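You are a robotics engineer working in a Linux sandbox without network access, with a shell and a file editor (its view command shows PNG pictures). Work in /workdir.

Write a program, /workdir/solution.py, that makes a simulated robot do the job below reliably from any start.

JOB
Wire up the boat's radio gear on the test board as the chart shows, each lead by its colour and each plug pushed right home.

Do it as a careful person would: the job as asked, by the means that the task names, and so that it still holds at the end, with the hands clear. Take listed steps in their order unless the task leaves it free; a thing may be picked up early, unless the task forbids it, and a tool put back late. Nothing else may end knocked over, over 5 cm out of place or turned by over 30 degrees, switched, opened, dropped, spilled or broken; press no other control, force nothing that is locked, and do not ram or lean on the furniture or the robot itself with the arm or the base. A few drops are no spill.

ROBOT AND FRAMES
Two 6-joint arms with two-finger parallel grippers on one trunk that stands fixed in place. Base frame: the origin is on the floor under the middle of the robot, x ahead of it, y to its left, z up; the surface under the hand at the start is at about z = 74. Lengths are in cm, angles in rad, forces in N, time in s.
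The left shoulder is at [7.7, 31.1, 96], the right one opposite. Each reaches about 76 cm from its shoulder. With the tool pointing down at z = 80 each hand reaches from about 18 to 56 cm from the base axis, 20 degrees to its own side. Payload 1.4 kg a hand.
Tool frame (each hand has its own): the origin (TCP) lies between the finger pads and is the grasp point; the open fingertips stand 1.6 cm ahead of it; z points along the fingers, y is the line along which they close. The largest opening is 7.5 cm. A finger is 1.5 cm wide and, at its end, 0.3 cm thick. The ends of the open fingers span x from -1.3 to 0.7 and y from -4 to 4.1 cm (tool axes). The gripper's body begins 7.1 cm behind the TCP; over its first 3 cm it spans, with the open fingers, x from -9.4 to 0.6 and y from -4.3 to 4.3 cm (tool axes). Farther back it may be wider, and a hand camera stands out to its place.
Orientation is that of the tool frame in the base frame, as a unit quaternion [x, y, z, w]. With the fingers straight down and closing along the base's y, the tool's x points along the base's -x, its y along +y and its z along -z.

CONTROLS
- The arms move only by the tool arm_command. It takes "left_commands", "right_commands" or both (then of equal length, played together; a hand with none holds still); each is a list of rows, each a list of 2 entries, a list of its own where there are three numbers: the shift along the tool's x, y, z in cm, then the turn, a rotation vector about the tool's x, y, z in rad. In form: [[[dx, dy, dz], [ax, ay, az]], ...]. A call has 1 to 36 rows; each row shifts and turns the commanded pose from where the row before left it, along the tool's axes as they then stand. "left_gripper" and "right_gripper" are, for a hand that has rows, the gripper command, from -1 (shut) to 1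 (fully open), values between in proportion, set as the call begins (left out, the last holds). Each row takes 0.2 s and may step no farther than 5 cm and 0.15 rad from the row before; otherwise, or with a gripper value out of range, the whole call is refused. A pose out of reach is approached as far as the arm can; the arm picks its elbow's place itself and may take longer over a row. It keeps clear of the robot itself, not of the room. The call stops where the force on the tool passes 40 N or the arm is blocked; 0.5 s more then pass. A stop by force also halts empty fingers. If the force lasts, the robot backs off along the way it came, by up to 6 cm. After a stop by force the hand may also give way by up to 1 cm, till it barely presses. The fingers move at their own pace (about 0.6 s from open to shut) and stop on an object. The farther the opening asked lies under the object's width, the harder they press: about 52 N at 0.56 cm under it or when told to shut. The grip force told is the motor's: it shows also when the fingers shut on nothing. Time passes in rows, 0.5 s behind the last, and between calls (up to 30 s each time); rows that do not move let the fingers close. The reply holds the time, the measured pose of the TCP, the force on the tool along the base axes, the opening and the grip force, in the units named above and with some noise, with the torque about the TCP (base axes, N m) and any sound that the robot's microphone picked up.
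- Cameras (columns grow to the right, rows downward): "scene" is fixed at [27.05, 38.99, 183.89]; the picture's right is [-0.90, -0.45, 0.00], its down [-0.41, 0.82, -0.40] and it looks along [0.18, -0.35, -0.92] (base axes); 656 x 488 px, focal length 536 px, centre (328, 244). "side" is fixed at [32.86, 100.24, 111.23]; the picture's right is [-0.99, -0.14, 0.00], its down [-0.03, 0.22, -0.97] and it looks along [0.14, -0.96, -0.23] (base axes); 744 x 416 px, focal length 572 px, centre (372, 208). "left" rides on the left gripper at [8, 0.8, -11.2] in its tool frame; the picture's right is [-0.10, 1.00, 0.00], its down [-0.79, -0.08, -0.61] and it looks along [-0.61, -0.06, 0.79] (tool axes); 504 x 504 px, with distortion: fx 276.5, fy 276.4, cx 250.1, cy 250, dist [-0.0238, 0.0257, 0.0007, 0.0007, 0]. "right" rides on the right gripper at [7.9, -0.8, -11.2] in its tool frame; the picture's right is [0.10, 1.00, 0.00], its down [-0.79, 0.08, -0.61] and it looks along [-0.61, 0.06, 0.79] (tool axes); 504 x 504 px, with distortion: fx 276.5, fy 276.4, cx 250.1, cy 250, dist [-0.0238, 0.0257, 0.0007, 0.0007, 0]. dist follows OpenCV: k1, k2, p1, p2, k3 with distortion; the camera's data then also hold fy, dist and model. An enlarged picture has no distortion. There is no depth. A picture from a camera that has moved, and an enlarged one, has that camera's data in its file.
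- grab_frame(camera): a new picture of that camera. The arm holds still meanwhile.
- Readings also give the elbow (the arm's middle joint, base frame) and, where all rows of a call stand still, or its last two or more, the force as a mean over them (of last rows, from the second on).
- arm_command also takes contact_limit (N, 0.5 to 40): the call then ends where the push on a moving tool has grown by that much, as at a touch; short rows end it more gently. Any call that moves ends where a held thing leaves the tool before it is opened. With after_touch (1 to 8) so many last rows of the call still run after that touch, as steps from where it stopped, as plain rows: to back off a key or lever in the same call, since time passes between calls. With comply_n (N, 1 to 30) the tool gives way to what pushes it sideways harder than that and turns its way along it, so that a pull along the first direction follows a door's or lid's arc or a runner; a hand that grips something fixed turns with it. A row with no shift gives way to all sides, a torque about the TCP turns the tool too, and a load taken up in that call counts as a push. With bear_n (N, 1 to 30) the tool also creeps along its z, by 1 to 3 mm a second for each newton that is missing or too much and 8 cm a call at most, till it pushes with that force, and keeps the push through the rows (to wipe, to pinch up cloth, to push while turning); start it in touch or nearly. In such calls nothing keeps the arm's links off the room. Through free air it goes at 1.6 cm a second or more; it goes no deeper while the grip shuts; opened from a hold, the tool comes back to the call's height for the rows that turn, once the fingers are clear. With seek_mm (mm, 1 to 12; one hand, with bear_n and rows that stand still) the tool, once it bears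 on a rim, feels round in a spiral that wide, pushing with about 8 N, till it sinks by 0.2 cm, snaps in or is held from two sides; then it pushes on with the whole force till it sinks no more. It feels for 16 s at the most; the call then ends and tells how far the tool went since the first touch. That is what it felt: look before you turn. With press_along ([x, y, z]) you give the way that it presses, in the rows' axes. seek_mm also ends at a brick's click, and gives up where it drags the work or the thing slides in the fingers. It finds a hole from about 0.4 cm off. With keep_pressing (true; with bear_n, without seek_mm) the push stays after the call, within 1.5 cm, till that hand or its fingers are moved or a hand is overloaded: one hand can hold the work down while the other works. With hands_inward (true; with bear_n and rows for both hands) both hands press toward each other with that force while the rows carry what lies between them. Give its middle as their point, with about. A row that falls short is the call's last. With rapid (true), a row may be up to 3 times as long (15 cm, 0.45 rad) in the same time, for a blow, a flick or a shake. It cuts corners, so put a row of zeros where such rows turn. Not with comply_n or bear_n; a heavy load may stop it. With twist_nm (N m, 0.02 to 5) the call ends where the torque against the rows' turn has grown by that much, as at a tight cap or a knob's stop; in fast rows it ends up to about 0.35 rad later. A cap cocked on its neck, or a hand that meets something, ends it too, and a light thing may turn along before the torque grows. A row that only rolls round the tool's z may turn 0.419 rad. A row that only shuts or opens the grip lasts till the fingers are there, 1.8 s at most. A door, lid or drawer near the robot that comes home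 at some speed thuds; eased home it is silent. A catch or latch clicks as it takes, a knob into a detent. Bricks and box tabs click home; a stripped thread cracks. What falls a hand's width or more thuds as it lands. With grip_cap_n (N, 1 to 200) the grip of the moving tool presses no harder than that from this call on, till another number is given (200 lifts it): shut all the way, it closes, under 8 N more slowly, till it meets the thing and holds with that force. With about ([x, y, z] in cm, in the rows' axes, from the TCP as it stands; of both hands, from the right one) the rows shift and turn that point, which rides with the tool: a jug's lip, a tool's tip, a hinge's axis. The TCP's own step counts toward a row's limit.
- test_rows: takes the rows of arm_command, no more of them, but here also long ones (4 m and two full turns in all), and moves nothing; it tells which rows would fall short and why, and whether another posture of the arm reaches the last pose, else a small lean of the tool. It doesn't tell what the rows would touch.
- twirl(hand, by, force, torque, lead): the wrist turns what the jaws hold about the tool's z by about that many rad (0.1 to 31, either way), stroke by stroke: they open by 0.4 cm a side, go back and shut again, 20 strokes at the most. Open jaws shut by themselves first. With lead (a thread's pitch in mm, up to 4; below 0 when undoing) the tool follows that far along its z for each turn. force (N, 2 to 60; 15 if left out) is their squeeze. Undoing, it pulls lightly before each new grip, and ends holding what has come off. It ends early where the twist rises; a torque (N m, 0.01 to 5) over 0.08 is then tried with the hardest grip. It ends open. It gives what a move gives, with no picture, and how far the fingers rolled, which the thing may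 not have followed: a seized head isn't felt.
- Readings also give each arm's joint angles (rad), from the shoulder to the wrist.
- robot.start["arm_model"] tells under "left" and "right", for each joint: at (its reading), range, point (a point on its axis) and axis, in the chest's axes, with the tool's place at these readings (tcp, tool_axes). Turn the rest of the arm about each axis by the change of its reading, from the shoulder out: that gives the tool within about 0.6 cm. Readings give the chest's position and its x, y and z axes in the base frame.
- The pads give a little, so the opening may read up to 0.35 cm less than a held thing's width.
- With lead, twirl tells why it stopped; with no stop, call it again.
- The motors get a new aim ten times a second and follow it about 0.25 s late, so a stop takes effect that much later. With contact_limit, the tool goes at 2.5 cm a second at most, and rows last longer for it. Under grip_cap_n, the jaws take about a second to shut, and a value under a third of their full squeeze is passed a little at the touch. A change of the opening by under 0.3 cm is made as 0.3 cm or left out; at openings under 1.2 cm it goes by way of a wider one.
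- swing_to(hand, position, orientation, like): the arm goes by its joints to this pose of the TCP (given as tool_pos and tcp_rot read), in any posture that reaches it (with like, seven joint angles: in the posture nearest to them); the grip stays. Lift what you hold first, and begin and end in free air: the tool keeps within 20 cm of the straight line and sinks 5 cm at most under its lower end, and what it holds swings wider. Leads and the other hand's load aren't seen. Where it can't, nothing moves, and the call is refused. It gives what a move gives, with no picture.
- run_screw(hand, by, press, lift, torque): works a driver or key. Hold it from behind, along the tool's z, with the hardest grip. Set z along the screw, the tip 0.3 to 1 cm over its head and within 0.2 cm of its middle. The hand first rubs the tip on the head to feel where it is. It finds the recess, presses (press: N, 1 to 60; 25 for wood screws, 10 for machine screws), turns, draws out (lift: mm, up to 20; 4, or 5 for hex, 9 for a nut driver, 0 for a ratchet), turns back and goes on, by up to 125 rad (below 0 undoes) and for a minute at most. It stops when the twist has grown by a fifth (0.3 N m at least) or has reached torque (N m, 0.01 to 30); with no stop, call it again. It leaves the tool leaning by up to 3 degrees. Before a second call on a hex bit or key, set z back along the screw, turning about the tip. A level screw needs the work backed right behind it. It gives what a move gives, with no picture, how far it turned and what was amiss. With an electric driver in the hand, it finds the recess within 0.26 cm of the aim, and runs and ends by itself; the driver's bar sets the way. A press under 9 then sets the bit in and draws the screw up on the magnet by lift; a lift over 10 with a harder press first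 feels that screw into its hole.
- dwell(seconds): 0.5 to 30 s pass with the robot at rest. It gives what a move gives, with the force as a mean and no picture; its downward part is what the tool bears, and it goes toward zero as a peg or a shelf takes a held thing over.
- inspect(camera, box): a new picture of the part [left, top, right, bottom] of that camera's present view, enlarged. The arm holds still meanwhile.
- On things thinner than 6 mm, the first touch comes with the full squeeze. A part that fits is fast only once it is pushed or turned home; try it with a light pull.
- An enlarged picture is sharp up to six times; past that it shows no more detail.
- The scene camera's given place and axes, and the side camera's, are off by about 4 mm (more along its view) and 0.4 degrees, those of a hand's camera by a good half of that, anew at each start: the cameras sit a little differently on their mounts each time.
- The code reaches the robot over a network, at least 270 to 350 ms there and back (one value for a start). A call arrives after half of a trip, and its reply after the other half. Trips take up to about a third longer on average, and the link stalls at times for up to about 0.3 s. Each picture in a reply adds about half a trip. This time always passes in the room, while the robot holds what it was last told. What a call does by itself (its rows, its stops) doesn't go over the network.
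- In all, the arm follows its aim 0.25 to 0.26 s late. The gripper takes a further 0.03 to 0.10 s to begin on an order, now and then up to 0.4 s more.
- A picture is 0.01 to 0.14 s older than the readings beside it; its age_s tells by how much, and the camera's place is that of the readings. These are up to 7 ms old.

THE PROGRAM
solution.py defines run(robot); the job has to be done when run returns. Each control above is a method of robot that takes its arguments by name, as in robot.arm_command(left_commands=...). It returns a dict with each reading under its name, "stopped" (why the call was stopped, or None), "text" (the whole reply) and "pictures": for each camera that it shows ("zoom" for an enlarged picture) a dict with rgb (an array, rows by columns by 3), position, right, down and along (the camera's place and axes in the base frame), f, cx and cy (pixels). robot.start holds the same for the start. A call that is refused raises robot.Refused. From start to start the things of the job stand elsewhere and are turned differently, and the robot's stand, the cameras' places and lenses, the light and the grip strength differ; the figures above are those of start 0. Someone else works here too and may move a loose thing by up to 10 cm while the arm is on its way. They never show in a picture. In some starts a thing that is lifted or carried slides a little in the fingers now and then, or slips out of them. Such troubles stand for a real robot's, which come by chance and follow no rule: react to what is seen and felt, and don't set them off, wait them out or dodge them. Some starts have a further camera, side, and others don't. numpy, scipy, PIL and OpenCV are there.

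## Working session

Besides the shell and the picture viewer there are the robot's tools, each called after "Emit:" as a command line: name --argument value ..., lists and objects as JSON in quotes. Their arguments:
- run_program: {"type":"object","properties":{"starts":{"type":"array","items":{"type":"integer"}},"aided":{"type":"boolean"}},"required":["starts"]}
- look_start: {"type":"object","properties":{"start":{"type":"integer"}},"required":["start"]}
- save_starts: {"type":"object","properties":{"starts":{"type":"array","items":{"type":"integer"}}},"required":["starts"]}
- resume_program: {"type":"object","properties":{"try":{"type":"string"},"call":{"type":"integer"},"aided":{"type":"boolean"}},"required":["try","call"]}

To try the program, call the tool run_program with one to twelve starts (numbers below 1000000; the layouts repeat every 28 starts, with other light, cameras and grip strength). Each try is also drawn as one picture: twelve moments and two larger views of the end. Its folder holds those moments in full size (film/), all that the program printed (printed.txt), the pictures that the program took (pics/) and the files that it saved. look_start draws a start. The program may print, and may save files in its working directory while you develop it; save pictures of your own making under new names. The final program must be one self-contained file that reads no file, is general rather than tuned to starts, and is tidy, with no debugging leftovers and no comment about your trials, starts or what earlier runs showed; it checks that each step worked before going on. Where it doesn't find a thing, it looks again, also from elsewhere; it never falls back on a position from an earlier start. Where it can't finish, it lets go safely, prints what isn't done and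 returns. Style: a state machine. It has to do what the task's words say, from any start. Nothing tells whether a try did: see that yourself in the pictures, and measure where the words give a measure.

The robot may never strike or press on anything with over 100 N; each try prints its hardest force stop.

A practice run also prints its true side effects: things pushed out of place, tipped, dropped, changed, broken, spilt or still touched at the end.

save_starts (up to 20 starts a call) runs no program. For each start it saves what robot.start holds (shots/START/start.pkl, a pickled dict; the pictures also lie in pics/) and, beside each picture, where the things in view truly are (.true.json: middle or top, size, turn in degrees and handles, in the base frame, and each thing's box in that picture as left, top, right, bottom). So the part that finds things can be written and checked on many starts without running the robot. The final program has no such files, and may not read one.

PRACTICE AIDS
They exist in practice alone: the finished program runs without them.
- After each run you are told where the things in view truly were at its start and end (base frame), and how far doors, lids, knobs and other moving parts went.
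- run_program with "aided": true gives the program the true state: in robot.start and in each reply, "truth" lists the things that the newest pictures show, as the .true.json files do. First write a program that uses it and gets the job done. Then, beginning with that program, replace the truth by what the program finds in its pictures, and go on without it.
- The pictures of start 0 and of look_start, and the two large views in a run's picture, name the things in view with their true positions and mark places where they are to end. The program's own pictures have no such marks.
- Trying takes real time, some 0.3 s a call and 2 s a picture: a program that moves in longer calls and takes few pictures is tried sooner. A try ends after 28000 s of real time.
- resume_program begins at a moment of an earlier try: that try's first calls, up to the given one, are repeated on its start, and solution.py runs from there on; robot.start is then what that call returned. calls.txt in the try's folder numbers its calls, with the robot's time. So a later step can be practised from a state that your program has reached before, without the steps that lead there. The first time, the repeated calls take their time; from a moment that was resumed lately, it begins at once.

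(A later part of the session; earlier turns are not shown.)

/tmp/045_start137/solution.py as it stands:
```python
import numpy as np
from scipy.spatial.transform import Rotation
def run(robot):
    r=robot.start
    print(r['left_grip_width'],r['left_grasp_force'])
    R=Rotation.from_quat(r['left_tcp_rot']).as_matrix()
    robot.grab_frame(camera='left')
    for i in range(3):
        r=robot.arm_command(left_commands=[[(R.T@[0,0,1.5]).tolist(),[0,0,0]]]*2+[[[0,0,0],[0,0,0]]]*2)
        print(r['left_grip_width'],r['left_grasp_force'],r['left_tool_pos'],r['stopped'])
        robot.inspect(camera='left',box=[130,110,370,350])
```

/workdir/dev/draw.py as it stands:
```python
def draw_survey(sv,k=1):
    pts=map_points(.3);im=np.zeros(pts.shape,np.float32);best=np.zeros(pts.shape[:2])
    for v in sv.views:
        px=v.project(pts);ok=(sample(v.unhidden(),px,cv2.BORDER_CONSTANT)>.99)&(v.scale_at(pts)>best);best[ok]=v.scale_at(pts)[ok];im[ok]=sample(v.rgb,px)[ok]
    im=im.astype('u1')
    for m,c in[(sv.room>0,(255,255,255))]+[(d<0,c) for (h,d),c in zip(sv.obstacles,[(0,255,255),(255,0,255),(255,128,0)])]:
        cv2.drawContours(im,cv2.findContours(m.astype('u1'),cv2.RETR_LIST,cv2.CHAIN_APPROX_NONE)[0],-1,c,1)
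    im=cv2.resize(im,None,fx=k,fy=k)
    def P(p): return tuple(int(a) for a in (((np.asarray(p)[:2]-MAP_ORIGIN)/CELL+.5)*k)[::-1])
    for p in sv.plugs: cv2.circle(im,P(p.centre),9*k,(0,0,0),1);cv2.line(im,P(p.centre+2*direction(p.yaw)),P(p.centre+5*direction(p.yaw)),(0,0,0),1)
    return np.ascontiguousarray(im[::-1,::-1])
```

```bash
cd /workdir && ls -d tries/055* 2>/dev/null || ls | head -50; ls dev; cat build.sh; wc -l src/*.py
```

```text
__pycache__
build.sh
dev
pics
runs
shots
solution.py
src
start0
v
arm0.py
base.py
blk.py
col1.py
data.py
draw.py
draws.py
firsts.sh
fits.py
gate1.py
heights.py
hold0.py
hold1.py
ik.py
ins1.py
ins2.py
ins3.py
ins4.py
ins5.py
kin.py
landings.py
layouts.py
maps.py
mates.py
mkstate.py
mm.py
odd.py
plan1.py
plan2.py
plan3.py
poses.py
pushes.py
reds.py
replay.py
seq.py
slim.py
sum.sh
t1.py
t2.py
t3.py
t4.py
t5.py
tile.py
tows.py
vis0.py
vis1.py
vis2.py
wrap.py
x_body.py
x_capture.py
x_draw.py
x_draw2.py
x_draw3.py
x_gr.py
x_push.py
#!/bin/bash
# build.sh [final] | [RESUME_PKL]
cd /workdir
if [ "$1" = final ]; then cat src/*.py | grep -v '# dev$' > solution.py
else (cat src/*.py; echo "DEV_RESUME='$1'; DEV_FULL=${FULL:-False}; DEV_PEEK=${PEEK:-False}"; cat dev/draw.py dev/wrap.py $EXTRA) > solution.py; fi
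python -m py_compile solution.py
   190 src/a_geometry.py
   640 src/b_vision.py
   208 src/c_arms.py
   457 src/d_plan.py
   518 src/e_job.py
  2013 total
```

```bash
cd /workdir && cat src/e_job.py
```

```text
# ---------------------------------------------------------------------------- the job
LOOKOUTS = [(-21, 24, 27), (-21, 15, 29), (-17, 31, 29), (-24, 9, 30)]      # of the left hand
# How much of a seated plug's cord the hands keep away from, by the looks that showed nothing to do.
RAISED_SPANS = (10, 10, 7, 7, 4)
MOST_DISPLACEMENT = 0.6           # of a plug that is home, as a picture shows it
MOST_ROUNDS = 45
FAIR_COST = 4.0       # a plug that is more awkward to take than this is laid out anew first
PLUG_WIDTHS = (0.85, 1.3)         # what the opening reads with a plug alone in the fingers
CORD_WIDTHS = (-np.inf, 0.45)     # and with a cord
PUSH_FORCES = (15, 18, 21, 24, 27)
HOLD_FORCE = 22
PUSH_ROWS = np.arange(33)         # one push: both forces rise and fall within a single call
PUSH_RAMP = np.interp(PUSH_ROWS, (0, 4, 11, 25, 32), (0, 0.2, 1, 1, 0))[:, None]
HOLD_RAMP = np.interp(PUSH_ROWS, (0, 7, 26, 32), (0, 1, 1, 0))[:, None]
MOST_STRAIN = 18.0    # how far the steadying hand may be aimed beyond the board's top
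MOST_TOWING_LAG = 3.5     # a hand that trails its aim by more than this is held back by the lead
MOST_PEELING_LAG = 11.0
SLACK_LAG = 2.5           # while it trails by more than this, the board still lies on the lead,
PEELING_LIFTS = [(3, 12, 0), (0, 17, 7), (-1, 21, 14)]    # and the hand goes on up: x, z, pitch
AIM_OFFSETS = [(0, 0.25), (0, 0.5), (0.25, 0.35), (-0.25, 0.35), (0, 0)]   # y and z


class Job:
    """The state machine. Each state is a method that returns the next state:

    look_over -> choose -> hover -> descend -> take -> lay_down -> look_over, or
    take -> carry -> sight_board -> steady_board -> approach -> line_up -> push_home -> let_go
    -> look_over, and after the last plug let_go -> check_plugs -> finish.
    A setback in any state leads to recover.
    """

    def __init__(self, robot):
        self.rig = Rig(robot)
        self.seated = {}          # socket: colour of the plug that is home in it
        self.askew = set()        # sockets whose plugs did not look home at the last check
        self.survey = None
        self.task = None
        self.carrying = False
        self.hold = None          # the held plug's frame in the hand's
        self.holding = None       # the pose of the hand that steadies the board
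        self.firmness = 1.0       # the share of its full press that this hand can give
        self.socket = None        # where the socket was last sighted
        self.lag = 0.0
        self.misses = 0           # of the held plug
        self.stumbles = 0         # since the last look over the table
        self.blind_looks = 0      # that showed nothing to do, in a row
        self.rounds = 0
        self.partings = 0
        self.origin = None        # where what the hand holds was taken from
        self.tried = []           # all tasks so far
        self.efforts = dict.fromkeys(CHART, 0)    # tasks since a lead's last plug went home

    def run(self, state=None):
        state = state or self.look_over
        while state:
            dev_state(self, state)  # dev
            try:
                state = state()
            except Setback as setback:
                print(f'{state.__name__}: {setback}')
                self.stumbles += 1
                state = (None if state == self.finish else
                         self.recover if self.stumbles < 6 else self.finish)
        self.report()

    def report(self):
        home = set(self.seated) - self.askew
        missing = [f'{colour} ({len(set(sockets) - home)} not home)'
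                   for colour, sockets in CHART.items() if set(sockets) - home]
        print('Not done: ' + ', '.join(missing) if missing else 'All eight plugs are home.')

    @property
    def arm(self):
        return self.task.grip.arm

    @property
    def helper(self):
        return self.rig.other(self.arm)

    # ------------------------------------------------------------------------ looking
    def park(self, arm):
        sign, board = SIDES[arm.side], self.rig.board
        aside = sign * max(34, 35 + sign * board[1, 3])
        arm.swing(inverse(board) @ hand_pose([28, aside, 101], 0, rad(15)))

    def view_of_board(self, arm):
        view = arm.look()
        expected = view.tool
        share = fit_board(view, expected, 1) if self.survey else 0
        if share < 0.65:
            view.tool = expected
            search_board(view, 16, 0.35)
            share = fit_board(view, view.tool, 3)
        dev('view', arm.side, share)  # dev
        if share < 0.55:
            raise Setback('the board does not show')
        return view

    def views_from(self, place, yaw, pitch):
        """The board as the left hand sees it from this pose, and the right from the mirrored."""
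        arms = self.rig.arms
        for arm in sorted(arms, key=lambda arm: SIDES[arm.side] * arm.pose[1, 3]):
            sign = SIDES[arm.side]
            arm.swing(hand_pose(np.multiply(place, [1, sign, 1]), yaw * sign, pitch))
            arm.opening = 0
        self.rig.play({arm: [arm.aim] * 4 for arm in arms})
        return [self.view_of_board(arm) for arm in arms]

    def check_plugs(self):
        """Looks whether all plugs are still square in their sockets."""
        self.task = None
        views = self.views_from((-21, 17, 27), rad(-20), rad(28))
        self.askew = {socket for socket, colour in self.seated.items()
                      if displacement(views, seated_plug(colour, socket)) > MOST_DISPLACEMENT}
        return self.look_over if self.askew else self.finish

    def look_over(self):
        """Looks at the board and the table with both hands."""
        rig = self.rig
        place = LOOKOUTS[(self.blind_looks + max(0, self.stumbles - 1)) % len(LOOKOUTS)]
        views = self.views_from(place, 0, rad(15))

        def misfit(board):
            skews = [inverse(arm.reading) @ on_table(*board) @ view.tool
                     for arm, view in zip(rig.arms, views)]
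            return np.concatenate([np.r_[(apply(skew, SKEW_PIVOT) - SKEW_PIVOT) / 0.5,
                                         rotation_of(skew) / 0.05] for skew in skews])

        rig.board = on_table(*best_fit(misfit, [*rig.board[:2, 3], 0]))
        for arm, view in zip(rig.arms, views):
            arm.believe(view.tool)
        rig.walls.append(find_wall(views[1], rig.board))
        rig.wall = np.median(rig.walls)
        span = RAISED_SPANS[min(self.blind_looks, len(RAISED_SPANS) - 1)]
        self.survey = Survey(views, self.seated, rig.board, rig.wall, self.survey, span)
        self.seated, self.stumbles, self.task = dict(self.survey.seated), 0, None
        dev_survey(self)  # dev
        return self.choose

    def choose(self):
        """Picks the next task, lead by lead; a lead that gives trouble waits for the others.
        The long yellow lead is drawn aside first, so that it and the blue one do not get
        under each other's loops; blue goes before green if it lies where green is laid out."""
        self.rounds += 1
        if len(self.seated) == 2 * len(CHART) or self.rounds > MOST_ROUNDS:
            return self.finish
        if self.partings < 3:
            self.task = Lead(self.survey, self.rig, 'yellow').parting_task()
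            if self.task:
                dev_task(self.task)  # dev
                self.partings += 1
                return self.hover
        order = ['green', 'blue', 'yellow', 'red']
        if any(plug.colour == 'blue' and plug.centre[1] > 3 for plug in self.survey.plugs):
            order[:2] = 'blue', 'green'
        for colour in sorted(order, key=lambda colour: self.efforts[colour] // 4):
            if not set(CHART[colour]) <= set(self.seated):
                self.task = Lead(self.survey, self.rig, colour).next_task(
                    FAIR_COST + 1.5 * self.efforts[colour], self.tried)
                if self.task:
                    dev_task(self.task)  # dev
                    self.tried.append(self.task)
                    self.efforts[colour] += 1
                    self.blind_looks = 0
                    return self.hover
        self.blind_looks += 1
        return self.look_over if self.blind_looks < 2 * len(LOOKOUTS) else self.finish

    # ------------------------------------------------------------------------ taking
    def find_below(self):
        """Where the piece lies that the hand hovers over; its height may be misjudged too."""
        piece = self.task.piece
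        view = self.arm.look([piece.centre + UP * 0.8], 6)
        if piece.remainder:
            found = find_cord(view, piece)
            if found:
                return found
            raise Setback(f'the {piece.colour} cord is not where it was')
        offsets, fits = np.arange(-3, 3.1, 0.2), []
        for height in (0, 1.2, -1.2, 2.4):
            places = piece.centre + np.array([[x, y, height] for x in offsets for y in offsets])
            for found in find_plugs(view, piece.colour, places)[:2]:
                state, share = fit_plug(view, piece.colour, np.r_[found.centre, found.yaw, 0],
                                        np.array([1, 1, 0.5, 0.3, 0.05]))
                if abs(wrap(state[3] - piece.yaw)) < 0.7:
                    fits.append((share, state))
            if fits and max(share for share, _ in fits) > 0.7:
                break
        share, state = max(fits, key=lambda fit: fit[0], default=(0, None))
        dev('hover', share, share and state[:3] - piece.centre, share and np.degrees([wrap(state[3] - piece.yaw), state[4]]))  # dev
        if share < 0.35:
            raise Setback(f'the {piece.colour} plug is not where it was')
        dip = np.clip(-1.3 * (state[4] + 0.04), 0, 0.5)
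        return Plug(piece.colour, state[:3], state[3], dip=dip)

    def hover(self):
        """Brings the open hand over the piece, and finds it anew from there."""
        arm, task = self.arm, self.task
        self.park(self.helper)
        goal = task.goal
        arm.swing(lifted(goal, 16))
        arm.opening = task.grip.opening
        arm.move(lifted(goal, HOVER + 2))
        self.lag = arm.lag_at(lifted(goal, HOVER + 2))
        arm.move(lifted(goal, HOVER), step=1, lag=self.lag)
        task.piece = self.find_below()
        task.grip = task.grip.adapted(task.piece)
        return self.descend

    def descend(self):
        """Settles the fingers just above the piece, then lowers them till they feel the table."""
        arm, goal = self.arm, self.task.goal
        for run in range(4):
            arm.move(lifted(goal, HOVER), lifted(goal, 1.8), step=1, lag=self.lag)
            self.lag = self.lag + arm.lag_at(lifted(goal, 1.8))
            error = np.linalg.norm((arm.pose - lifted(goal, 1.8))[:3, 3])
            dev('above', arm.pose[:3, 3] - lifted(goal, 1.8)[:3, 3])  # dev
            if error < 0.3 + 0.05 * run:
                break
        if error > 1:
            raise Setback('the hand does not get to the plug')
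        aim, firm = goal, 6 if self.task.piece.remainder else 3
        for depth in (0.7, 1.3, 1.9, 2.5):
            dab = [lifted(aim, height - depth) for height in (0, 0, 0.4)]
            arm.move(*dab, step=0.5, lag=self.lag)
            dev('down', arm.pose[:3, 3] - goal[:3, 3], self.rig.reply[arm.side + '_contact_force'])  # dev
            error = (arm.pose - goal)[:3, 3]
            if arm.support > (firm if error[2] > 0.35 - depth else 8):
                break
            aim = frame(error * [-0.6, -0.6, 0]) @ aim
        return self.take

    def take(self):
        """Shuts the fingers, lifts a little, and checks what they hold."""
        arm, piece, grip, goal = self.arm, self.task.piece, self.task.grip, self.task.goal
        try:
            arm.set_opening(0)
        except Stop:
            arm.set_opening(0)
        dev('shut', arm.pose[:3, 3] - goal[:3, 3], arm.width)  # dev
        least, most = CORD_WIDTHS if piece.remainder else PLUG_WIDTHS
        if arm.width < most:
            self.carrying = True
            self.origin = replace(piece, yaw=piece.yaw + grip.twist)
            arm.move(lifted(goal, 4), step=1.5, lag=self.lag)
        if not least < arm.width < most:
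            raise Setback(f'the fingers have not got it alone (opening {arm.width} cm)')
        if piece.remainder and not self.holds_cord():
            raise Setback('the cord does not show between the fingers')
        if self.task.spot:
            return self.lay_down
        self.hold = inverse(grip.pose(np.zeros(3), 0))
        if not self.check_hold():
            raise Setback('the plug does not show between the fingers')
        return self.carry

    def holds_cord(self):
        """The pads give by about as much as a cord is thick, so only a picture tells."""
        return shows_held_cord(self.arm.look([self.arm.pose[:3, 3]], 4), self.task.piece.colour)

    @property
    def held_ends(self):
        """Where the two ends of the held plug are."""
        return apply(self.arm.pose @ self.hold, [-1.6 * EX, 2.2 * EX])

    def check_hold(self, view=None):
        """Measures how the plug sits in the fingers, and whether it can be plugged so.
        False if the picture does not tell."""
        arm, grip = self.arm, self.task.grip
        if not PLUG_WIDTHS[0] < arm.width < PLUG_WIDTHS[1]:
            raise Setback(f'the fingers do not hold the plug alone (opening {arm.width} cm)')
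        view = view or arm.look(self.held_ends, 1.2)
        pose, view.tool = view.tool, grip.pose(np.zeros(3), 0)
        last = view.tool @ self.hold
        start = np.r_[last[:3, 3], np.arctan2(last[1, 0], last[0, 0]), np.arcsin(last[2, 0])]
        state, share = fit_plug(view, self.task.piece.colour, np.zeros(5),
                                np.array([0.6, 0.15, 0.2, 0.08, 0.15]), start, held=True)
        dev('hold', state[:3], np.degrees(state[3:]), share, arm.width)  # dev
        hold, view.tool = inverse(view.tool) @ plug_frame(state), pose
        if share < 0.35:
            return False
        if not (2.5 * max(0, state[4] - 0.05) - 0.72 < state[0] < 1.0 and -0.22 < state[4] < 0.33):
            raise Setback('the plug sits badly in the fingers')
        self.hold = hold
        return True

    def lay_down(self):
        """Carries what the hand holds to its spot, and lets go of it on the table."""
        arm, task = self.arm, self.task
        poses = route(task.grip, task.piece, task.spot, task.summits)
        if len(task.summits) > 1:
            arm.tow(poses[:2], MOST_PEELING_LAG)
            for onward, up, pitch in PEELING_LIFTS:
                higher = frame([onward, 0, up]) @ poses[1] @ turned(-EY * rad(pitch))
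                if arm.trailing > SLACK_LAG and arm.margin(higher) > 0.03:
                    arm.tow([higher], MOST_PEELING_LAG)
            poses = poses[2:]
        arm.tow(poses, MOST_TOWING_LAG)
        goal, lag = task.grip.pose(task.spot.centre, task.spot.yaw), arm.lag_at(poses[-1])
        arm.move(lifted(goal, 1.5), lifted(goal, -0.8), step=(1.5, 0.5), lag=lag)
        dev('laid', arm.pose[:3, 3] - goal[:3, 3], arm.width, self.rig.reply[arm.side + '_contact_force'])  # dev
        if np.linalg.norm((arm.pose - goal)[:3, 3]) > 4:
            raise Setback('the hand does not get to the spot')
        arm.set_opening(2.8)
        self.carrying = False
        arm.move(lifted(goal, 3), lifted(goal, 15), step=(1, 3), lag=lag, rest=0)
        return self.look_over

    # ------------------------------------------------------------------------ plugging
    @property
    def pin(self):
        """The tip of the held plug's pin, in the hand's frame."""
        return apply(self.hold, EX * (BODY_LENGTH / 2 + PIN_LENGTH[self.task.piece.colour]))

    def facing(self, point):
        """The hand's pose that has the pin's tip at a point and square to the board."""
        upright = hand_pose(np.zeros(3), 0, self.task.grip.pitch)
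        axis = upright[:3, :3] @ self.hold[:3, 0]
        return frame(point) @ turned(np.cross(axis, EX)) @ upright @ frame(-self.pin)

    def carry(self):
        """Lifts the plug over the other leads to before its socket."""
        arm = self.arm
        gate = self.facing([-GATE_GAP, self.task.socket, CARRY_HEIGHT])
        high = lifted(arm.pose, CARRY_HEIGHT - apply(arm.pose, self.pin)[2])
        arm.move(high, frame(EX * min(0, -8 - high[0, 3])) @ high, gate, rest=3)
        return self.sight_board

    def sight_board(self):
        """Measures anew, in this posture, where the hand is before the board."""
        view = self.arm.look()
        share = refit_board(view, 0.5)
        dev('gate', share, view.tool[:3, 3] - self.arm.pose[:3, 3], np.degrees(rotation_of(view.tool @ inverse(self.arm.pose))))  # dev
        if share < 0.35:
            raise Setback('the board is not where it was')
        self.arm.believe(view.tool)
        self.check_hold()
        return self.steady_board

    def steady_board(self):
        """Sets the other hand's shut fingers on the board."""
        helper = self.helper
        self.holding = holding_pose(self.survey, helper, self.task.socket)
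        helper.swing(lifted(self.holding, 11))
        helper.move(lifted(self.holding, 4), step=2)
        helper.move(lifted(self.holding, -0.7), step=1, lag=helper.lag_at(lifted(self.holding, 4)))
        dev('holder', apply(helper.pose, FINGER_HEEL) - apply(self.holding, FINGER_HEEL), apply(self.holding, FINGER_HEEL))  # dev
        self.socket, self.lag = socket_point(self.task.socket), 0.0
        self.misses, self.firmness = 0, 1.0
        return self.approach

    def pin_offset(self):
        return apply(self.arm.pose, self.pin) - self.socket

    def sight_socket(self, span):
        """Measures the plug in the fingers and the socket's ring in one picture."""
        points = [*self.held_ends, self.socket - UP * span, self.socket + UP * span]
        view = self.arm.look(points, 1.2 + span / 2)
        self.check_hold(view)
        guess = search_ring(view, self.socket, span) if span else self.socket
        centre, share = fit_ring(view, guess)
        dev('ring', centre - socket_point(self.task.socket), share)  # dev
        if share > 0.27:
            self.socket = centre
        return share

    def approach(self):
        """Brings the pin before its socket, so that the ring shows between the fingers."""
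        rise = (self.task.grip.pose(np.zeros(3), 0) @ self.hold)[2, 0]
        aside = [-RUN_UP_GAP, 0.3 * self.arm.camera_mount[1, 3], 3 * min(0, rise) - 0.1]
        for span, least in ((0.9, 0.5), (0.9, 0.45), (1.4, 0.4), (0.9, 0.3)):
            goal = self.facing(self.socket + aside)
            self.arm.move(frame(-EX * 1.5) @ goal, goal, step=(1.5, 0.5), lag=self.lag)
            self.lag = self.lag + self.arm.lag_at(goal)
            dev('first', self.pin_offset())  # dev
            if self.sight_socket(span) > least:
                return self.line_up
        raise Setback('the socket does not show')

    @property
    def target(self):
        return self.socket + np.r_[0, AIM_OFFSETS[self.misses]]

    def line_up(self):
        """Runs the pin up to the socket, again and again, until it comes to rest before it."""
        arm, sighted = self.arm, False
        for run in range(10):
            goal = self.facing(self.target - EX * READY_GAP)
            start = frame(EX * (READY_GAP - RUN_UP_GAP)) @ goal
            arm.move(start, goal, step=(0.7, 0.3), lag=self.lag)
            self.lag = self.lag + arm.lag_at(goal) * (0.9 if run < 2 else 0.6)
            if not sighted and np.linalg.norm((apply(arm.pose, self.pin) - self.target)[1:]) < 0.3:
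                self.sight_socket(0)
                sighted = True
            error = apply(arm.pose, self.pin) - self.target
            dev('run', error)  # dev
            if sighted and np.linalg.norm(error[1:]) < 0.12 + 0.003 * run ** 2 + 0.005 * run:
                return self.push_home
        raise Setback('the pin does not come to rest before its socket')

    def bearing(self):
        """What to add to the steadying hand's aim so that it bears on the board."""
        helper, heading = self.helper, unit(self.holding[:3, 2] * [1, 1, 0])
        force = HOLD_FORCE * (-UP - 0.2 * heading - 0.1 * EX)
        press = helper.push(self.holding, FINGER_HEEL, force)
        for share in np.linspace(1, 0.4, 13):
            aim = tool_pose(helper.side, helper.aim + share * press)
            if (np.linalg.norm((aim - helper.reading)[:3, 3]) < MOST_STRAIN
                    and helper.room_before_stand(aim) > 0.5):
                break
        return share * press

    def rocking(self, tip):
        """What to add to the aim, row by row, to rock the hand about the pin's tip, mostly
        nose up, so that the pin does not jam as the soft wrist gives."""
        goal = self.facing(tip)
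        turns = [rad([0, -3 - 3.5 * np.sin(phase), 2 * np.cos(phase)])
                 for phase in (PUSH_ROWS - 8) * np.pi / 4]
        aims = [self.arm.solve(frame(tip) @ turned(turn) @ frame(-tip) @ goal) for turn in turns]
        return np.array(aims) - self.arm.solve(goal)

    def push_home(self):
        """Pushes, harder each time, while the other hand bears on the board, till it snaps."""
        arm, helper, colour = self.arm, self.helper, self.task.piece.colour
        tip = self.target + EX * 0.6
        goal, ready = self.facing(tip), self.facing(self.target - EX * READY_GAP)
        arm.move(goal, step=0.25, lag=arm.aim - arm.solve(ready), rest=0)
        inside, steadying, press, rocking = arm.aim, helper.aim, self.bearing(), self.rocking(tip)
        for force in PUSH_FORCES:
            earlier = len(self.rig.heard)
            pushes = PUSH_RAMP * (rocking + arm.push(goal, self.pin, (EX - 0.1 * UP) * force))
            presses = HOLD_RAMP * press * self.firmness
            try:
                self.rig.play({arm: list(inside + pushes), helper: list(steadying + presses)})
            except Stop as stop:
                self.rig.play({arm: [inside], helper: [steadying]})
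                if helper.side in str(stop):
                    self.firmness *= 0.8
            dev('push', force, self.pin_offset(), self.rig.heard[earlier:], apply(helper.pose, FINGER_HEEL) - apply(self.holding, FINGER_HEEL))  # dev
            if any(sound in self.rig.heard[earlier:] for sound in ('snap', 'click')):
                self.seated[self.task.socket], self.efforts[colour] = colour, 0
                self.askew.discard(self.task.socket)
                return self.let_go
            depth, *astray = self.pin_offset()
            if apply(helper.pose, FINGER_HEEL)[0] < 0.6:
                raise Setback('the steadying hand has slipped')
            if depth > PIN_LENGTH[colour] + 0.6:
                raise Setback('the board gives way')
            if depth < -0.5:
                sight = self.socket - apply(arm.pose, arm.camera_mount[:3, 3])
                self.socket = self.socket + sight * (depth + 0.2) / sight[0]
            if depth < 0.35 or np.linalg.norm(astray) > 0.8:
                break
        self.misses += 1
        if self.misses == len(AIM_OFFSETS):
            raise Setback(f'the {colour} plug does not go home')
        return self.approach

    def let_go(self):
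        """Opens the fingers round the seated plug and lifts both hands off."""
        arm, pose = self.arm, self.arm.pose
        arm.move(pose, lag=self.lag, rest=0)
        arm.set_opening(2.6)
        self.carrying = False
        arm.move(frame([-0.6, 0, 3]) @ pose, frame([-4, 0, 15]) @ pose, step=(1, 3), lag=self.lag,
                 rest=0)
        self.helper.move(lifted(self.holding, 11), rest=0)
        self.holding = None
        return self.check_plugs if len(self.seated) == 2 * len(CHART) else self.look_over

    # ------------------------------------------------------------------------ setbacks
    def back_off(self, arm, height):
        """Draws a hand back from the board's face, and lifts it."""
        pose = arm.pose
        if -7 < pose[0, 3] < 0.5 and abs(pose[1, 3]) < 27 and pose[2, 3] < SOCKET_HEIGHT + 3:
            pose = frame(EX * (-7 - pose[0, 3])) @ pose
        arm.move(pose, lifted(pose, max(0, height - pose[2, 3])), step=(1, 2.5))

    def recover(self):
        """Brings the hands clear; what a hand still holds is laid down in the open."""
        task = self.task
        self.carrying = (self.carrying and self.stumbles < 4
                         and (self.arm.width > 0.05 or task.piece.remainder and self.holds_cord()))
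        if self.carrying:
            self.back_off(self.arm, 6)
        elif task:
            self.arm.set_opening(2.8)
            self.back_off(self.arm, 16)
        if self.holding is not None:
            self.holding = None
            self.back_off(self.helper, 18)
            self.park(self.helper)
        if not self.carrying:
            return self.look_over
        grip = replace(task.grip, twist=0.0)
        held = self.arm.pose @ inverse(grip.pose(np.zeros(3), 0))
        below = np.r_[held[:2, 3], BODY_RADIUS] + EX * max(0, 6 - self.survey.inland(held[:3, 3]))
        piece = Plug(task.piece.colour, below, np.arctan2(held[1, 0], held[0, 0]))
        lead = Lead(self.survey, self.rig, piece.colour)
        plan = not task.spot and lead.laying_task(piece, grip, lead.far_end(task.piece))
        spot = plan.spot if plan else piece if task.spot is self.origin else self.origin
        self.task = Task(piece, grip, 0, spot=spot)
        dev_task(self.task)  # dev
        return self.lay_down

    def finish(self):
        """Leaves both hands empty and clear of the board."""
        for arm in self.rig.arms:
            if arm.width > 0.1:
                arm.set_opening(2.8)
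            self.back_off(arm, 16)
            self.park(arm)


def run(robot):
    Job(robot).run()
```

```bash
cd /workdir && ls runs | tail -15; cat dev/sum.sh; bash dev/sum.sh 055_start389 ' (TASK|!!|END|STOPPED|heard|seat) ' | cut -c1-200 | head -120
```

```text
054_start241
054_start242
054_start243
055_start256
055_start260
055_start264
055_start265
055_start267
055_start268
055_start273
055_start274
055_start275
055_start278
055_start279
055_start389
#!/bin/bash
# sum.sh RUN [pattern] : compact log
grep -E "${2:- (TASK|!!|push|board|END) }" /workdir/runs/$1/dev.txt | sed -E "s/ skews.*//; s/\('spot', array\(/spot /; s/ None//g; s/ False$//; s/  +/ /g; s/\[ /[/g; s/; the commanded.*//; s/arm_command stopped: //" | cut -c1-${W:-150}
5 TASK yellow [-15.2 -14.6] -90.00 right [10. 0. 12.] False 3.20 cost 5.30 socket spot [-8.8, -38.6]), -84) ()
31 TASK green [-6.4 24.4] -180.00 left [20. 0. 0.] True 3.20 cost 4.69 socket spot [-21.4, -3.6]), -132) [[-3.0, 30.0, 26.0], [-28.0, 30.0, 26.0]]
69 TASK green [-11.4 23.8] 24.00 left [35. 0. 0.] False 3.20 cost 0.50 socket 23.20 ()
92 heard snap
101 TASK green [-20.6 -1.6] -138.00 left [35. 0. 0.] False 3.20 cost 0.07 socket 17.00 ()
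125 STOPPED arm_command stopped in row 5 (right hand): the force on the tool passed its limit at 40 N (the readings are from after the stop)
136 heard snap
145 TASK blue [-15.2 -0.6] 126.00 right [35. 0. 0.] False 3.20 cost 2.90 socket 5.80 ()
174 heard snap
183 TASK blue [-9.8 -21.6] -60.00 left [35. 0. 0.] False 3.20 cost 1.97 socket 12.00 ()
198 !! take: the plug sits badly in the fingers
199 TASK blue [-12.01 -20.7 ] -66.00 left [35. 0. 0.] False 3.20 cost 0 socket spot [-20. , -17.6]), -120) ()
214 TASK blue [-18.6 -17.6] -102.00 left [35. 0. 0.] False 3.20 cost 0.09 socket 12.00 ()
239 heard snap
248 TASK yellow [-18.8 -1. ] 108.00 right [20. 0. 0.] False 3.20 cost 4.37 socket spot [-21.4, 6.2]), 108) ()
273 TASK yellow [-20. 7.2] 108.00 right [35. 0. 0.] False 3.20 cost 0.69 socket 0.80 ()
285 !! take: the plug does not show between the fingers
286 TASK yellow [-20.58 5.88] 107.00 right [35. 0. 0.] False 3.20 cost 0 socket spot [-20. , 7.6]), 108) ()
298 TASK yellow [-18.4 8.6] 102.00 right [35. 0. 0.] False 3.20 cost 2.74 socket 0.80 ()
310 !! take: the plug does not show between the fingers
311 TASK yellow [-20.39 7.4 ] 104.00 right [35. 0. 0.] False 3.20 cost 0 socket spot [-21.4, 7.6]), 108) ()
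323 TASK yellow [-21.2 7.8] 84.00 right [35. 0. 0.] False 3.20 cost 2.87 socket 0.80 ()
335 !! take: the plug does not show between the fingers
336 TASK yellow [-20.58 6.19] 87.00 right [35. 0. 0.] False 3.20 cost 0 socket spot [-20. , 10.4]), 108) ()
348 TASK red [-15. -33.4] -162.00 right [20. 0. 0.] True 3.20 cost 4.46 socket spot [-21.4, -5. ]), 132) [[-3.0, -36.0, 26.0], [-19.0, -36.0, 26.0]]
382 TASK yellow [-9. -29.2] -72.00 right [20. 0. 0.] False 3.20 cost 1.53 socket spot [-6. , -41.4]), -84) ()
405 TASK red [-19. -3.4] 132.00 right [35. 0. 0.] False 3.20 cost 1.64 socket -4.20 ()
417 !! take: the plug does not show between the fingers
418 TASK red [-20.38 -3.74] 137.00 right [35. 0. 0.] False 3.20 cost 0 socket spot [-22.8, -2.2]), 132) ()
430 TASK red [-0.4 -31.2] -48.00 right [35. 0. 12.] False 3.20 cost 3.32 socket -13.05 ()
441 !! take: the plug does not show between the fingers
442 TASK red [-3.82 -31.98] -38.00 right [35. 0. 0.] False 3.20 cost 0 socket spot [-7.4, -38.6]), -72) ()
454 TASK red [-20.8 -5.6] 126.00 right [35. 0. 0.] False 3.20 cost 0.28 socket -4.20 ()
467 !! take: the plug does not show between the fingers
468 TASK red [-20.39 -6.38] 131.00 right [35. 0. 0.] False 3.20 cost 0 socket spot [-21.4, -5. ]), 120) ()
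480 TASK yellow [-15.8 -3.4] 108.00 right [35. 0. 0.] False 3.20 cost 0.36 socket 0.80 ()
491 !! take: the plug does not show between the fingers
492 TASK yellow [-18.38 -3.01] 110.00 right [35. 0. 0.] False 3.20 cost 0 socket spot [-7.4, -0.8]), 96) ()
504 TASK yellow [-6.2 -0.8] 78.00 right [35. 0. 0.] False 3.20 cost 0.37 socket 0.80 ()
515 !! take: the plug does not show between the fingers
516 TASK yellow [-8.74 -1.21] 83.00 right [35. 0. 0.] False 3.20 cost 0 socket spot [-8.8, 0.6]), 96) ()
528 TASK yellow [-3.2 -39.8] -72.00 right [35. 0. 0.] False 3.20 cost 1.72 socket -22.65 ()
539 !! take: the plug sits badly in the fingers
540 TASK yellow [-6.3 -40.26] -75.00 right [35. 0. 0.] False 3.20 cost 0 socket spot [-14.4, -41.4]), -96) ()
552 TASK yellow [-13.6 -40.8] -96.00 right [35. 0. 0.] False 3.20 cost 1.27 socket -22.65 ()
564 !! take: the plug does not show between the fingers
565 TASK yellow [-17.15 -41.66] -99.00 right [35. 0. 0.] False 3.20 cost 0 socket spot [-15.8, -41.4]), -96) ()
577 TASK red [-20. -5.] 108.00 right [35. 0. 0.] False 3.20 cost 2.28 socket -4.20 ()
589 !! take: the plug does not show between the fingers
590 TASK red [-19.73 -4.99] 109.00 right [35. 0. 0.] False 3.20 cost 0 socket spot [-18.6, -3.6]), 108) ()
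602 TASK red [-17. -4.] 96.00 right [35. 0. 0.] False 3.20 cost 0.31 socket -4.20 ()
617 !! take: the plug does not show between the fingers
618 TASK red [-18.9 -4.17] 96.00 right [35. 0. 0.] False 3.20 cost 0 socket spot [-13. , -2.2]), 96) ()
630 TASK red [-12. -2.] 78.00 right [35. 0. 0.] False 3.20 cost 0.31 socket -4.20 ()
641 !! take: the plug does not show between the fingers
642 TASK red [-14.06 -2.37] 82.00 right [35. 0. 0.] False 3.20 cost 0 socket spot [-14.4, -0.8]), 96) ()
654 TASK red [-8.2 -36. ] -66.00 right [35. 0. 0.] False 3.20 cost 1.41 socket -13.05 ()
681 heard snap
690 TASK red [-14. -1.6] 54.00 left [35. 0. -12.] False 2.40 cost 2.37 socket -4.20 ()
715 heard snap
724 TASK yellow [-18. -41.2] -96.00 right [35. 0. 0.] False 3.20 cost 13.46 socket -22.65 ()
737 !! take: the plug sits badly in the fingers
738 TASK yellow [-18.24 -41.53] -95.00 right [35. 0. 0.] False 3.20 cost 0 socket spot [-6. , -38.6]), -84) ()
754 !! Not done: yellow (2 not home)
754 END real 1543
```

```bash
cd /workdir && bash dev/sum.sh 055_start389 ' (hold|shut|hover) ' | cut -c1-160 | head -90; cat dev/mm.py; ls runs/055_start389; ls runs/055_start389/pics | head -5; ls runs/055_start389/pics | wc -l
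```

```text
5 == hover real 14 t 4.90
10 hover 0.87 [-0.24 0.07 0.64] [0.59 -0.8 ]
15 shut [0.1 0.01 -1.02] 1.12
31 == hover real 64 t 53.50
36 hover 0.82 [-0.3 0.01 -0.28] [1.23 -0.91]
39 shut [-0.06 0.02 0.05] 1.08
69 == hover real 164 t 115.00
74 hover 0.87 [-0.4 0.05 -0.15] [1.7 1.14]
77 shut [0.06 0.11 -0.11] 1.08
79 hold [-0.21 -0.09 0.08] [0.09 2.86] 0.81 1.08
82 hold [-0.15 -0.05 0.09] [0.16 3.16] 0.83 1.08
87 hold [-0.22 -0.03 0.06] [0.41 2.93] 0.86 1.08
89 hold [-0.18 -0.05 0.07] [0.29 2.77] 0.83 1.08
101 == hover real 258 t 178.30
106 hover 0.89 [-0.83 -0.57 -0.04] [-7.47 0.96]
110 shut [-0.17 0.17 -0.06] 1.08
112 hold [0.12 0.1 0.12] [0.07 1.42] 0.86 1.08
115 hold [0.24 -0.02 0.16] [-0.15 0.7 ] 0.81 1.08
120 hold [0.17 -0.03 0.18] [0.04 0.7 ] 0.83 1.08
123 hold [0.19 -0.03 0.16] [0.14 0.75] 0.81 1.08
128 hold [0.17 -0.02 0.16] [0.14 0.84] 0.79 1.08
132 hold [0.25 -0.05 0.17] [0.05 1.14] 0.79 1.08
145 == hover real 381 t 274.10
150 hover 0.80 [-1.21 0.33 -0.25] [3.07 0.37]
154 shut [-0.12 -0.1 -0.79] 1.05
156 hold [0.91 -0.05 0.32] [-2.08 5.66] 0.57 1.05
159 hold [0.68 0.02 0.28] [-1.56 5.65] 0.67 1.05
164 hold [0.74 0.02 0.27] [-1.56 5.7 ] 0.60 1.05
166 hold [0.74 0.02 0.27] [-1.54 5.78] 0.52 1.05
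169 hold [0.7 -0.05 0.29] [-1.6 5.51] 0.67 1.08
183 == hover real 495 t 355.60
188 hover 0.87 [-0.62 -0.47 0.38] [-5.2 1.48]
196 shut [-0.12 -0.63 0.21] 1.08
198 hold [-0.9 0.04 -0.17] [-0.2 0.22] 0.60 1.08
214 == hover real 564 t 411.40
219 hover 0.86 [-0.68 -0.36 0.14] [-1.21 1.64]
224 shut [-0.31 -0.18 0.04] 1.08
226 hold [-0.13 0.04 0.09] [-0.02 1.41] 0.71 1.08
229 hold [-0.14 -0.11 0.11] [0.25 0.78] 0.62 1.08
234 hold [-0.21 -0.11 0.11] [0.06 0.8 ] 0.74 1.08
237 hold [-0.18 -0.1 0.11] [0.47 0.8 ] 0.71 1.08
248 == hover real 650 t 480.80
253 hover 0.83 [-0.6 1. -0.18] [0.72 -0.87]
259 shut [-0.62 -0.17 -1.08] 1.08
273 == hover real 696 t 526.00
278 hover 0.87 [-0.53 0.69 -0.22] [-0.69 1.31]
283 shut [-0.38 -0.35 -0.89] 1.08
285 hold [0.44 -0.08 0.08] [0.72 -7.59] 0.21 1.08
298 == hover real 737 t 569.80
303 hover 0.87 [-0.29 0.65 -0.19] [1.66 1.15]
308 shut [-0.42 0.12 -0.83] 1.08
310 hold [0.5 -0.03 0.1 ] [-1.44 -11.3 ] 0.27 1.08
323 == hover real 780 t 613.60
328 hover 0.86 [-0.21 0.5 -0.23] [1.27 1.45]
333 shut [-0.49 0.02 -0.87] 1.05
335 hold [-0.22 0.08 -0.06] [1.56 -3.28] 0.07 1.05
348 == hover real 825 t 657.40
353 hover 0.71 [-0.95 -0.41 -0.57] [1.68 1.61]
358 shut [-0.04 0.29 -1.11] 1.08
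382 == hover real 883 t 715.20
387 hover 0.88 [-0.99 -0.38 -0.61] [-4.56 0.26]
392 shut [0.15 -0.03 -1.1 ] 1.08
405 == hover real 921 t 755.90
410 hover 0.86 [-0.75 0.9 -0.39] [4.71 0.57]
415 shut [-0.5 -0.22 -0.97] 1.08
417 hold [-0.01 -0.06 -0.03] [1.12 0.46] 0.02 1.08
430 == hover real 969 t 801.20
435 hover 0.87 [-0.99 -0.43 -0.59] [-2.15 -0.2 ]
439 shut [-0.09 0.04 -0.95] 1.08
441 hold [0.15 -0.03 0. ] [3.53 -13.16] 0.27 1.08
454 == hover real 1013 t 844.20
459 hover 0.89 [-0.99 0.84 -0.33] [4.85 1.05]
465 shut [-0.45 -0.28 -0.97] 1.08
467 hold [-0.34 0.06 -0.05] [-1.23 1.8 ] 0.05 1.08
480 == hover real 1054 t 891.60
485 hover 0.87 [-0.57 1.44 -0.47] [1.89 0.8 ]
489 shut [-0.29 0.25 -0.77] 1.08
491 hold [0.59 0.03 0.18] [-0.18 -4.01] 0.33 1.08
504 == hover real 1097 t 934.30
509 hover 0.83 [-0.24 0.64 -0.51] [4.45 1.22]
513 shut [-0.35 0.4 -0.75] 1.08
515 hold [-0.11 0.09 0. ] [1.28 1.7 ] 0.17 1.08
528 == hover real 1137 t 976.80
533 hover 0.87 [-0.91 -0.37 -0.44] [-2.38 0.8 ]
537 shut [0.17 0.08 -0.93] 1.08
539 hold [0.37 -0.05 0. ] [2.41 -12.85] 0.60 1.08
552 == hover real 1179 t 1019.70
557 hover 0.87 [-1.3 -0.88 -0.25] [-2.8 0.96]
562 shut [0.08 -0.03 -1.17] 1.08
564 hold [-0.29 0.08 -0.08] [0.21 -6.98] 0.22 1.08
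"""python dev/mm.py RUN:idx,idx ... -> v/m.png"""
import sys,numpy as np
from PIL import Image,ImageDraw
I=[]
for a in sys.argv[1:]:
    r,ks=a.split(':')
    for k in ks.split(','):
        im=Image.open('/workdir/runs/%s/map%02d.png'%(r,int(k))).crop((20,40,520,270));ImageDraw.Draw(im).text((2,2),r[-3:]+' '+k,fill=(255,255,0));I.append(np.array(im))
c=min(3,len(I))
while len(I)%c: I.append(I[0]*0)
Image.fromarray(np.vstack([np.hstack(I[i:i+c]) for i in range(0,len(I),c)])).save('/workdir/v/m.png')
calls.txt
dev.txt
film
film.png
log.pkl
map00.png
map01.png
map02.png
map03.png
map04.png
map05.png
map06.png
map07.png
map08.png
map09.png
map10.png
map11.png
map12.png
map13.png
map14.png
map15.png
map16.png
map17.png
map18.png
map19.png
map20.png
map21.png
map22.png
map23.png
map24.png
map25.png
map26.png
pics
printed.txt
solution.py
state0.pkl
state140.pkl
state178.pkl
state209.pkl
state243.pkl
state26.pkl
state268.pkl
state293.pkl
state318.pkl
state343.pkl
state377.pkl
state400.pkl
state425.pkl
state449.pkl
state475.pkl
state499.pkl
state523.pkl
state547.pkl
state572.pkl
state597.pkl
state625.pkl
state64.pkl
state649.pkl
state685.pkl
state719.pkl
state745.pkl
state96.pkl
000_left.json
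000_left.png
000_right.json
000_right.png
000_scene.json
266
```

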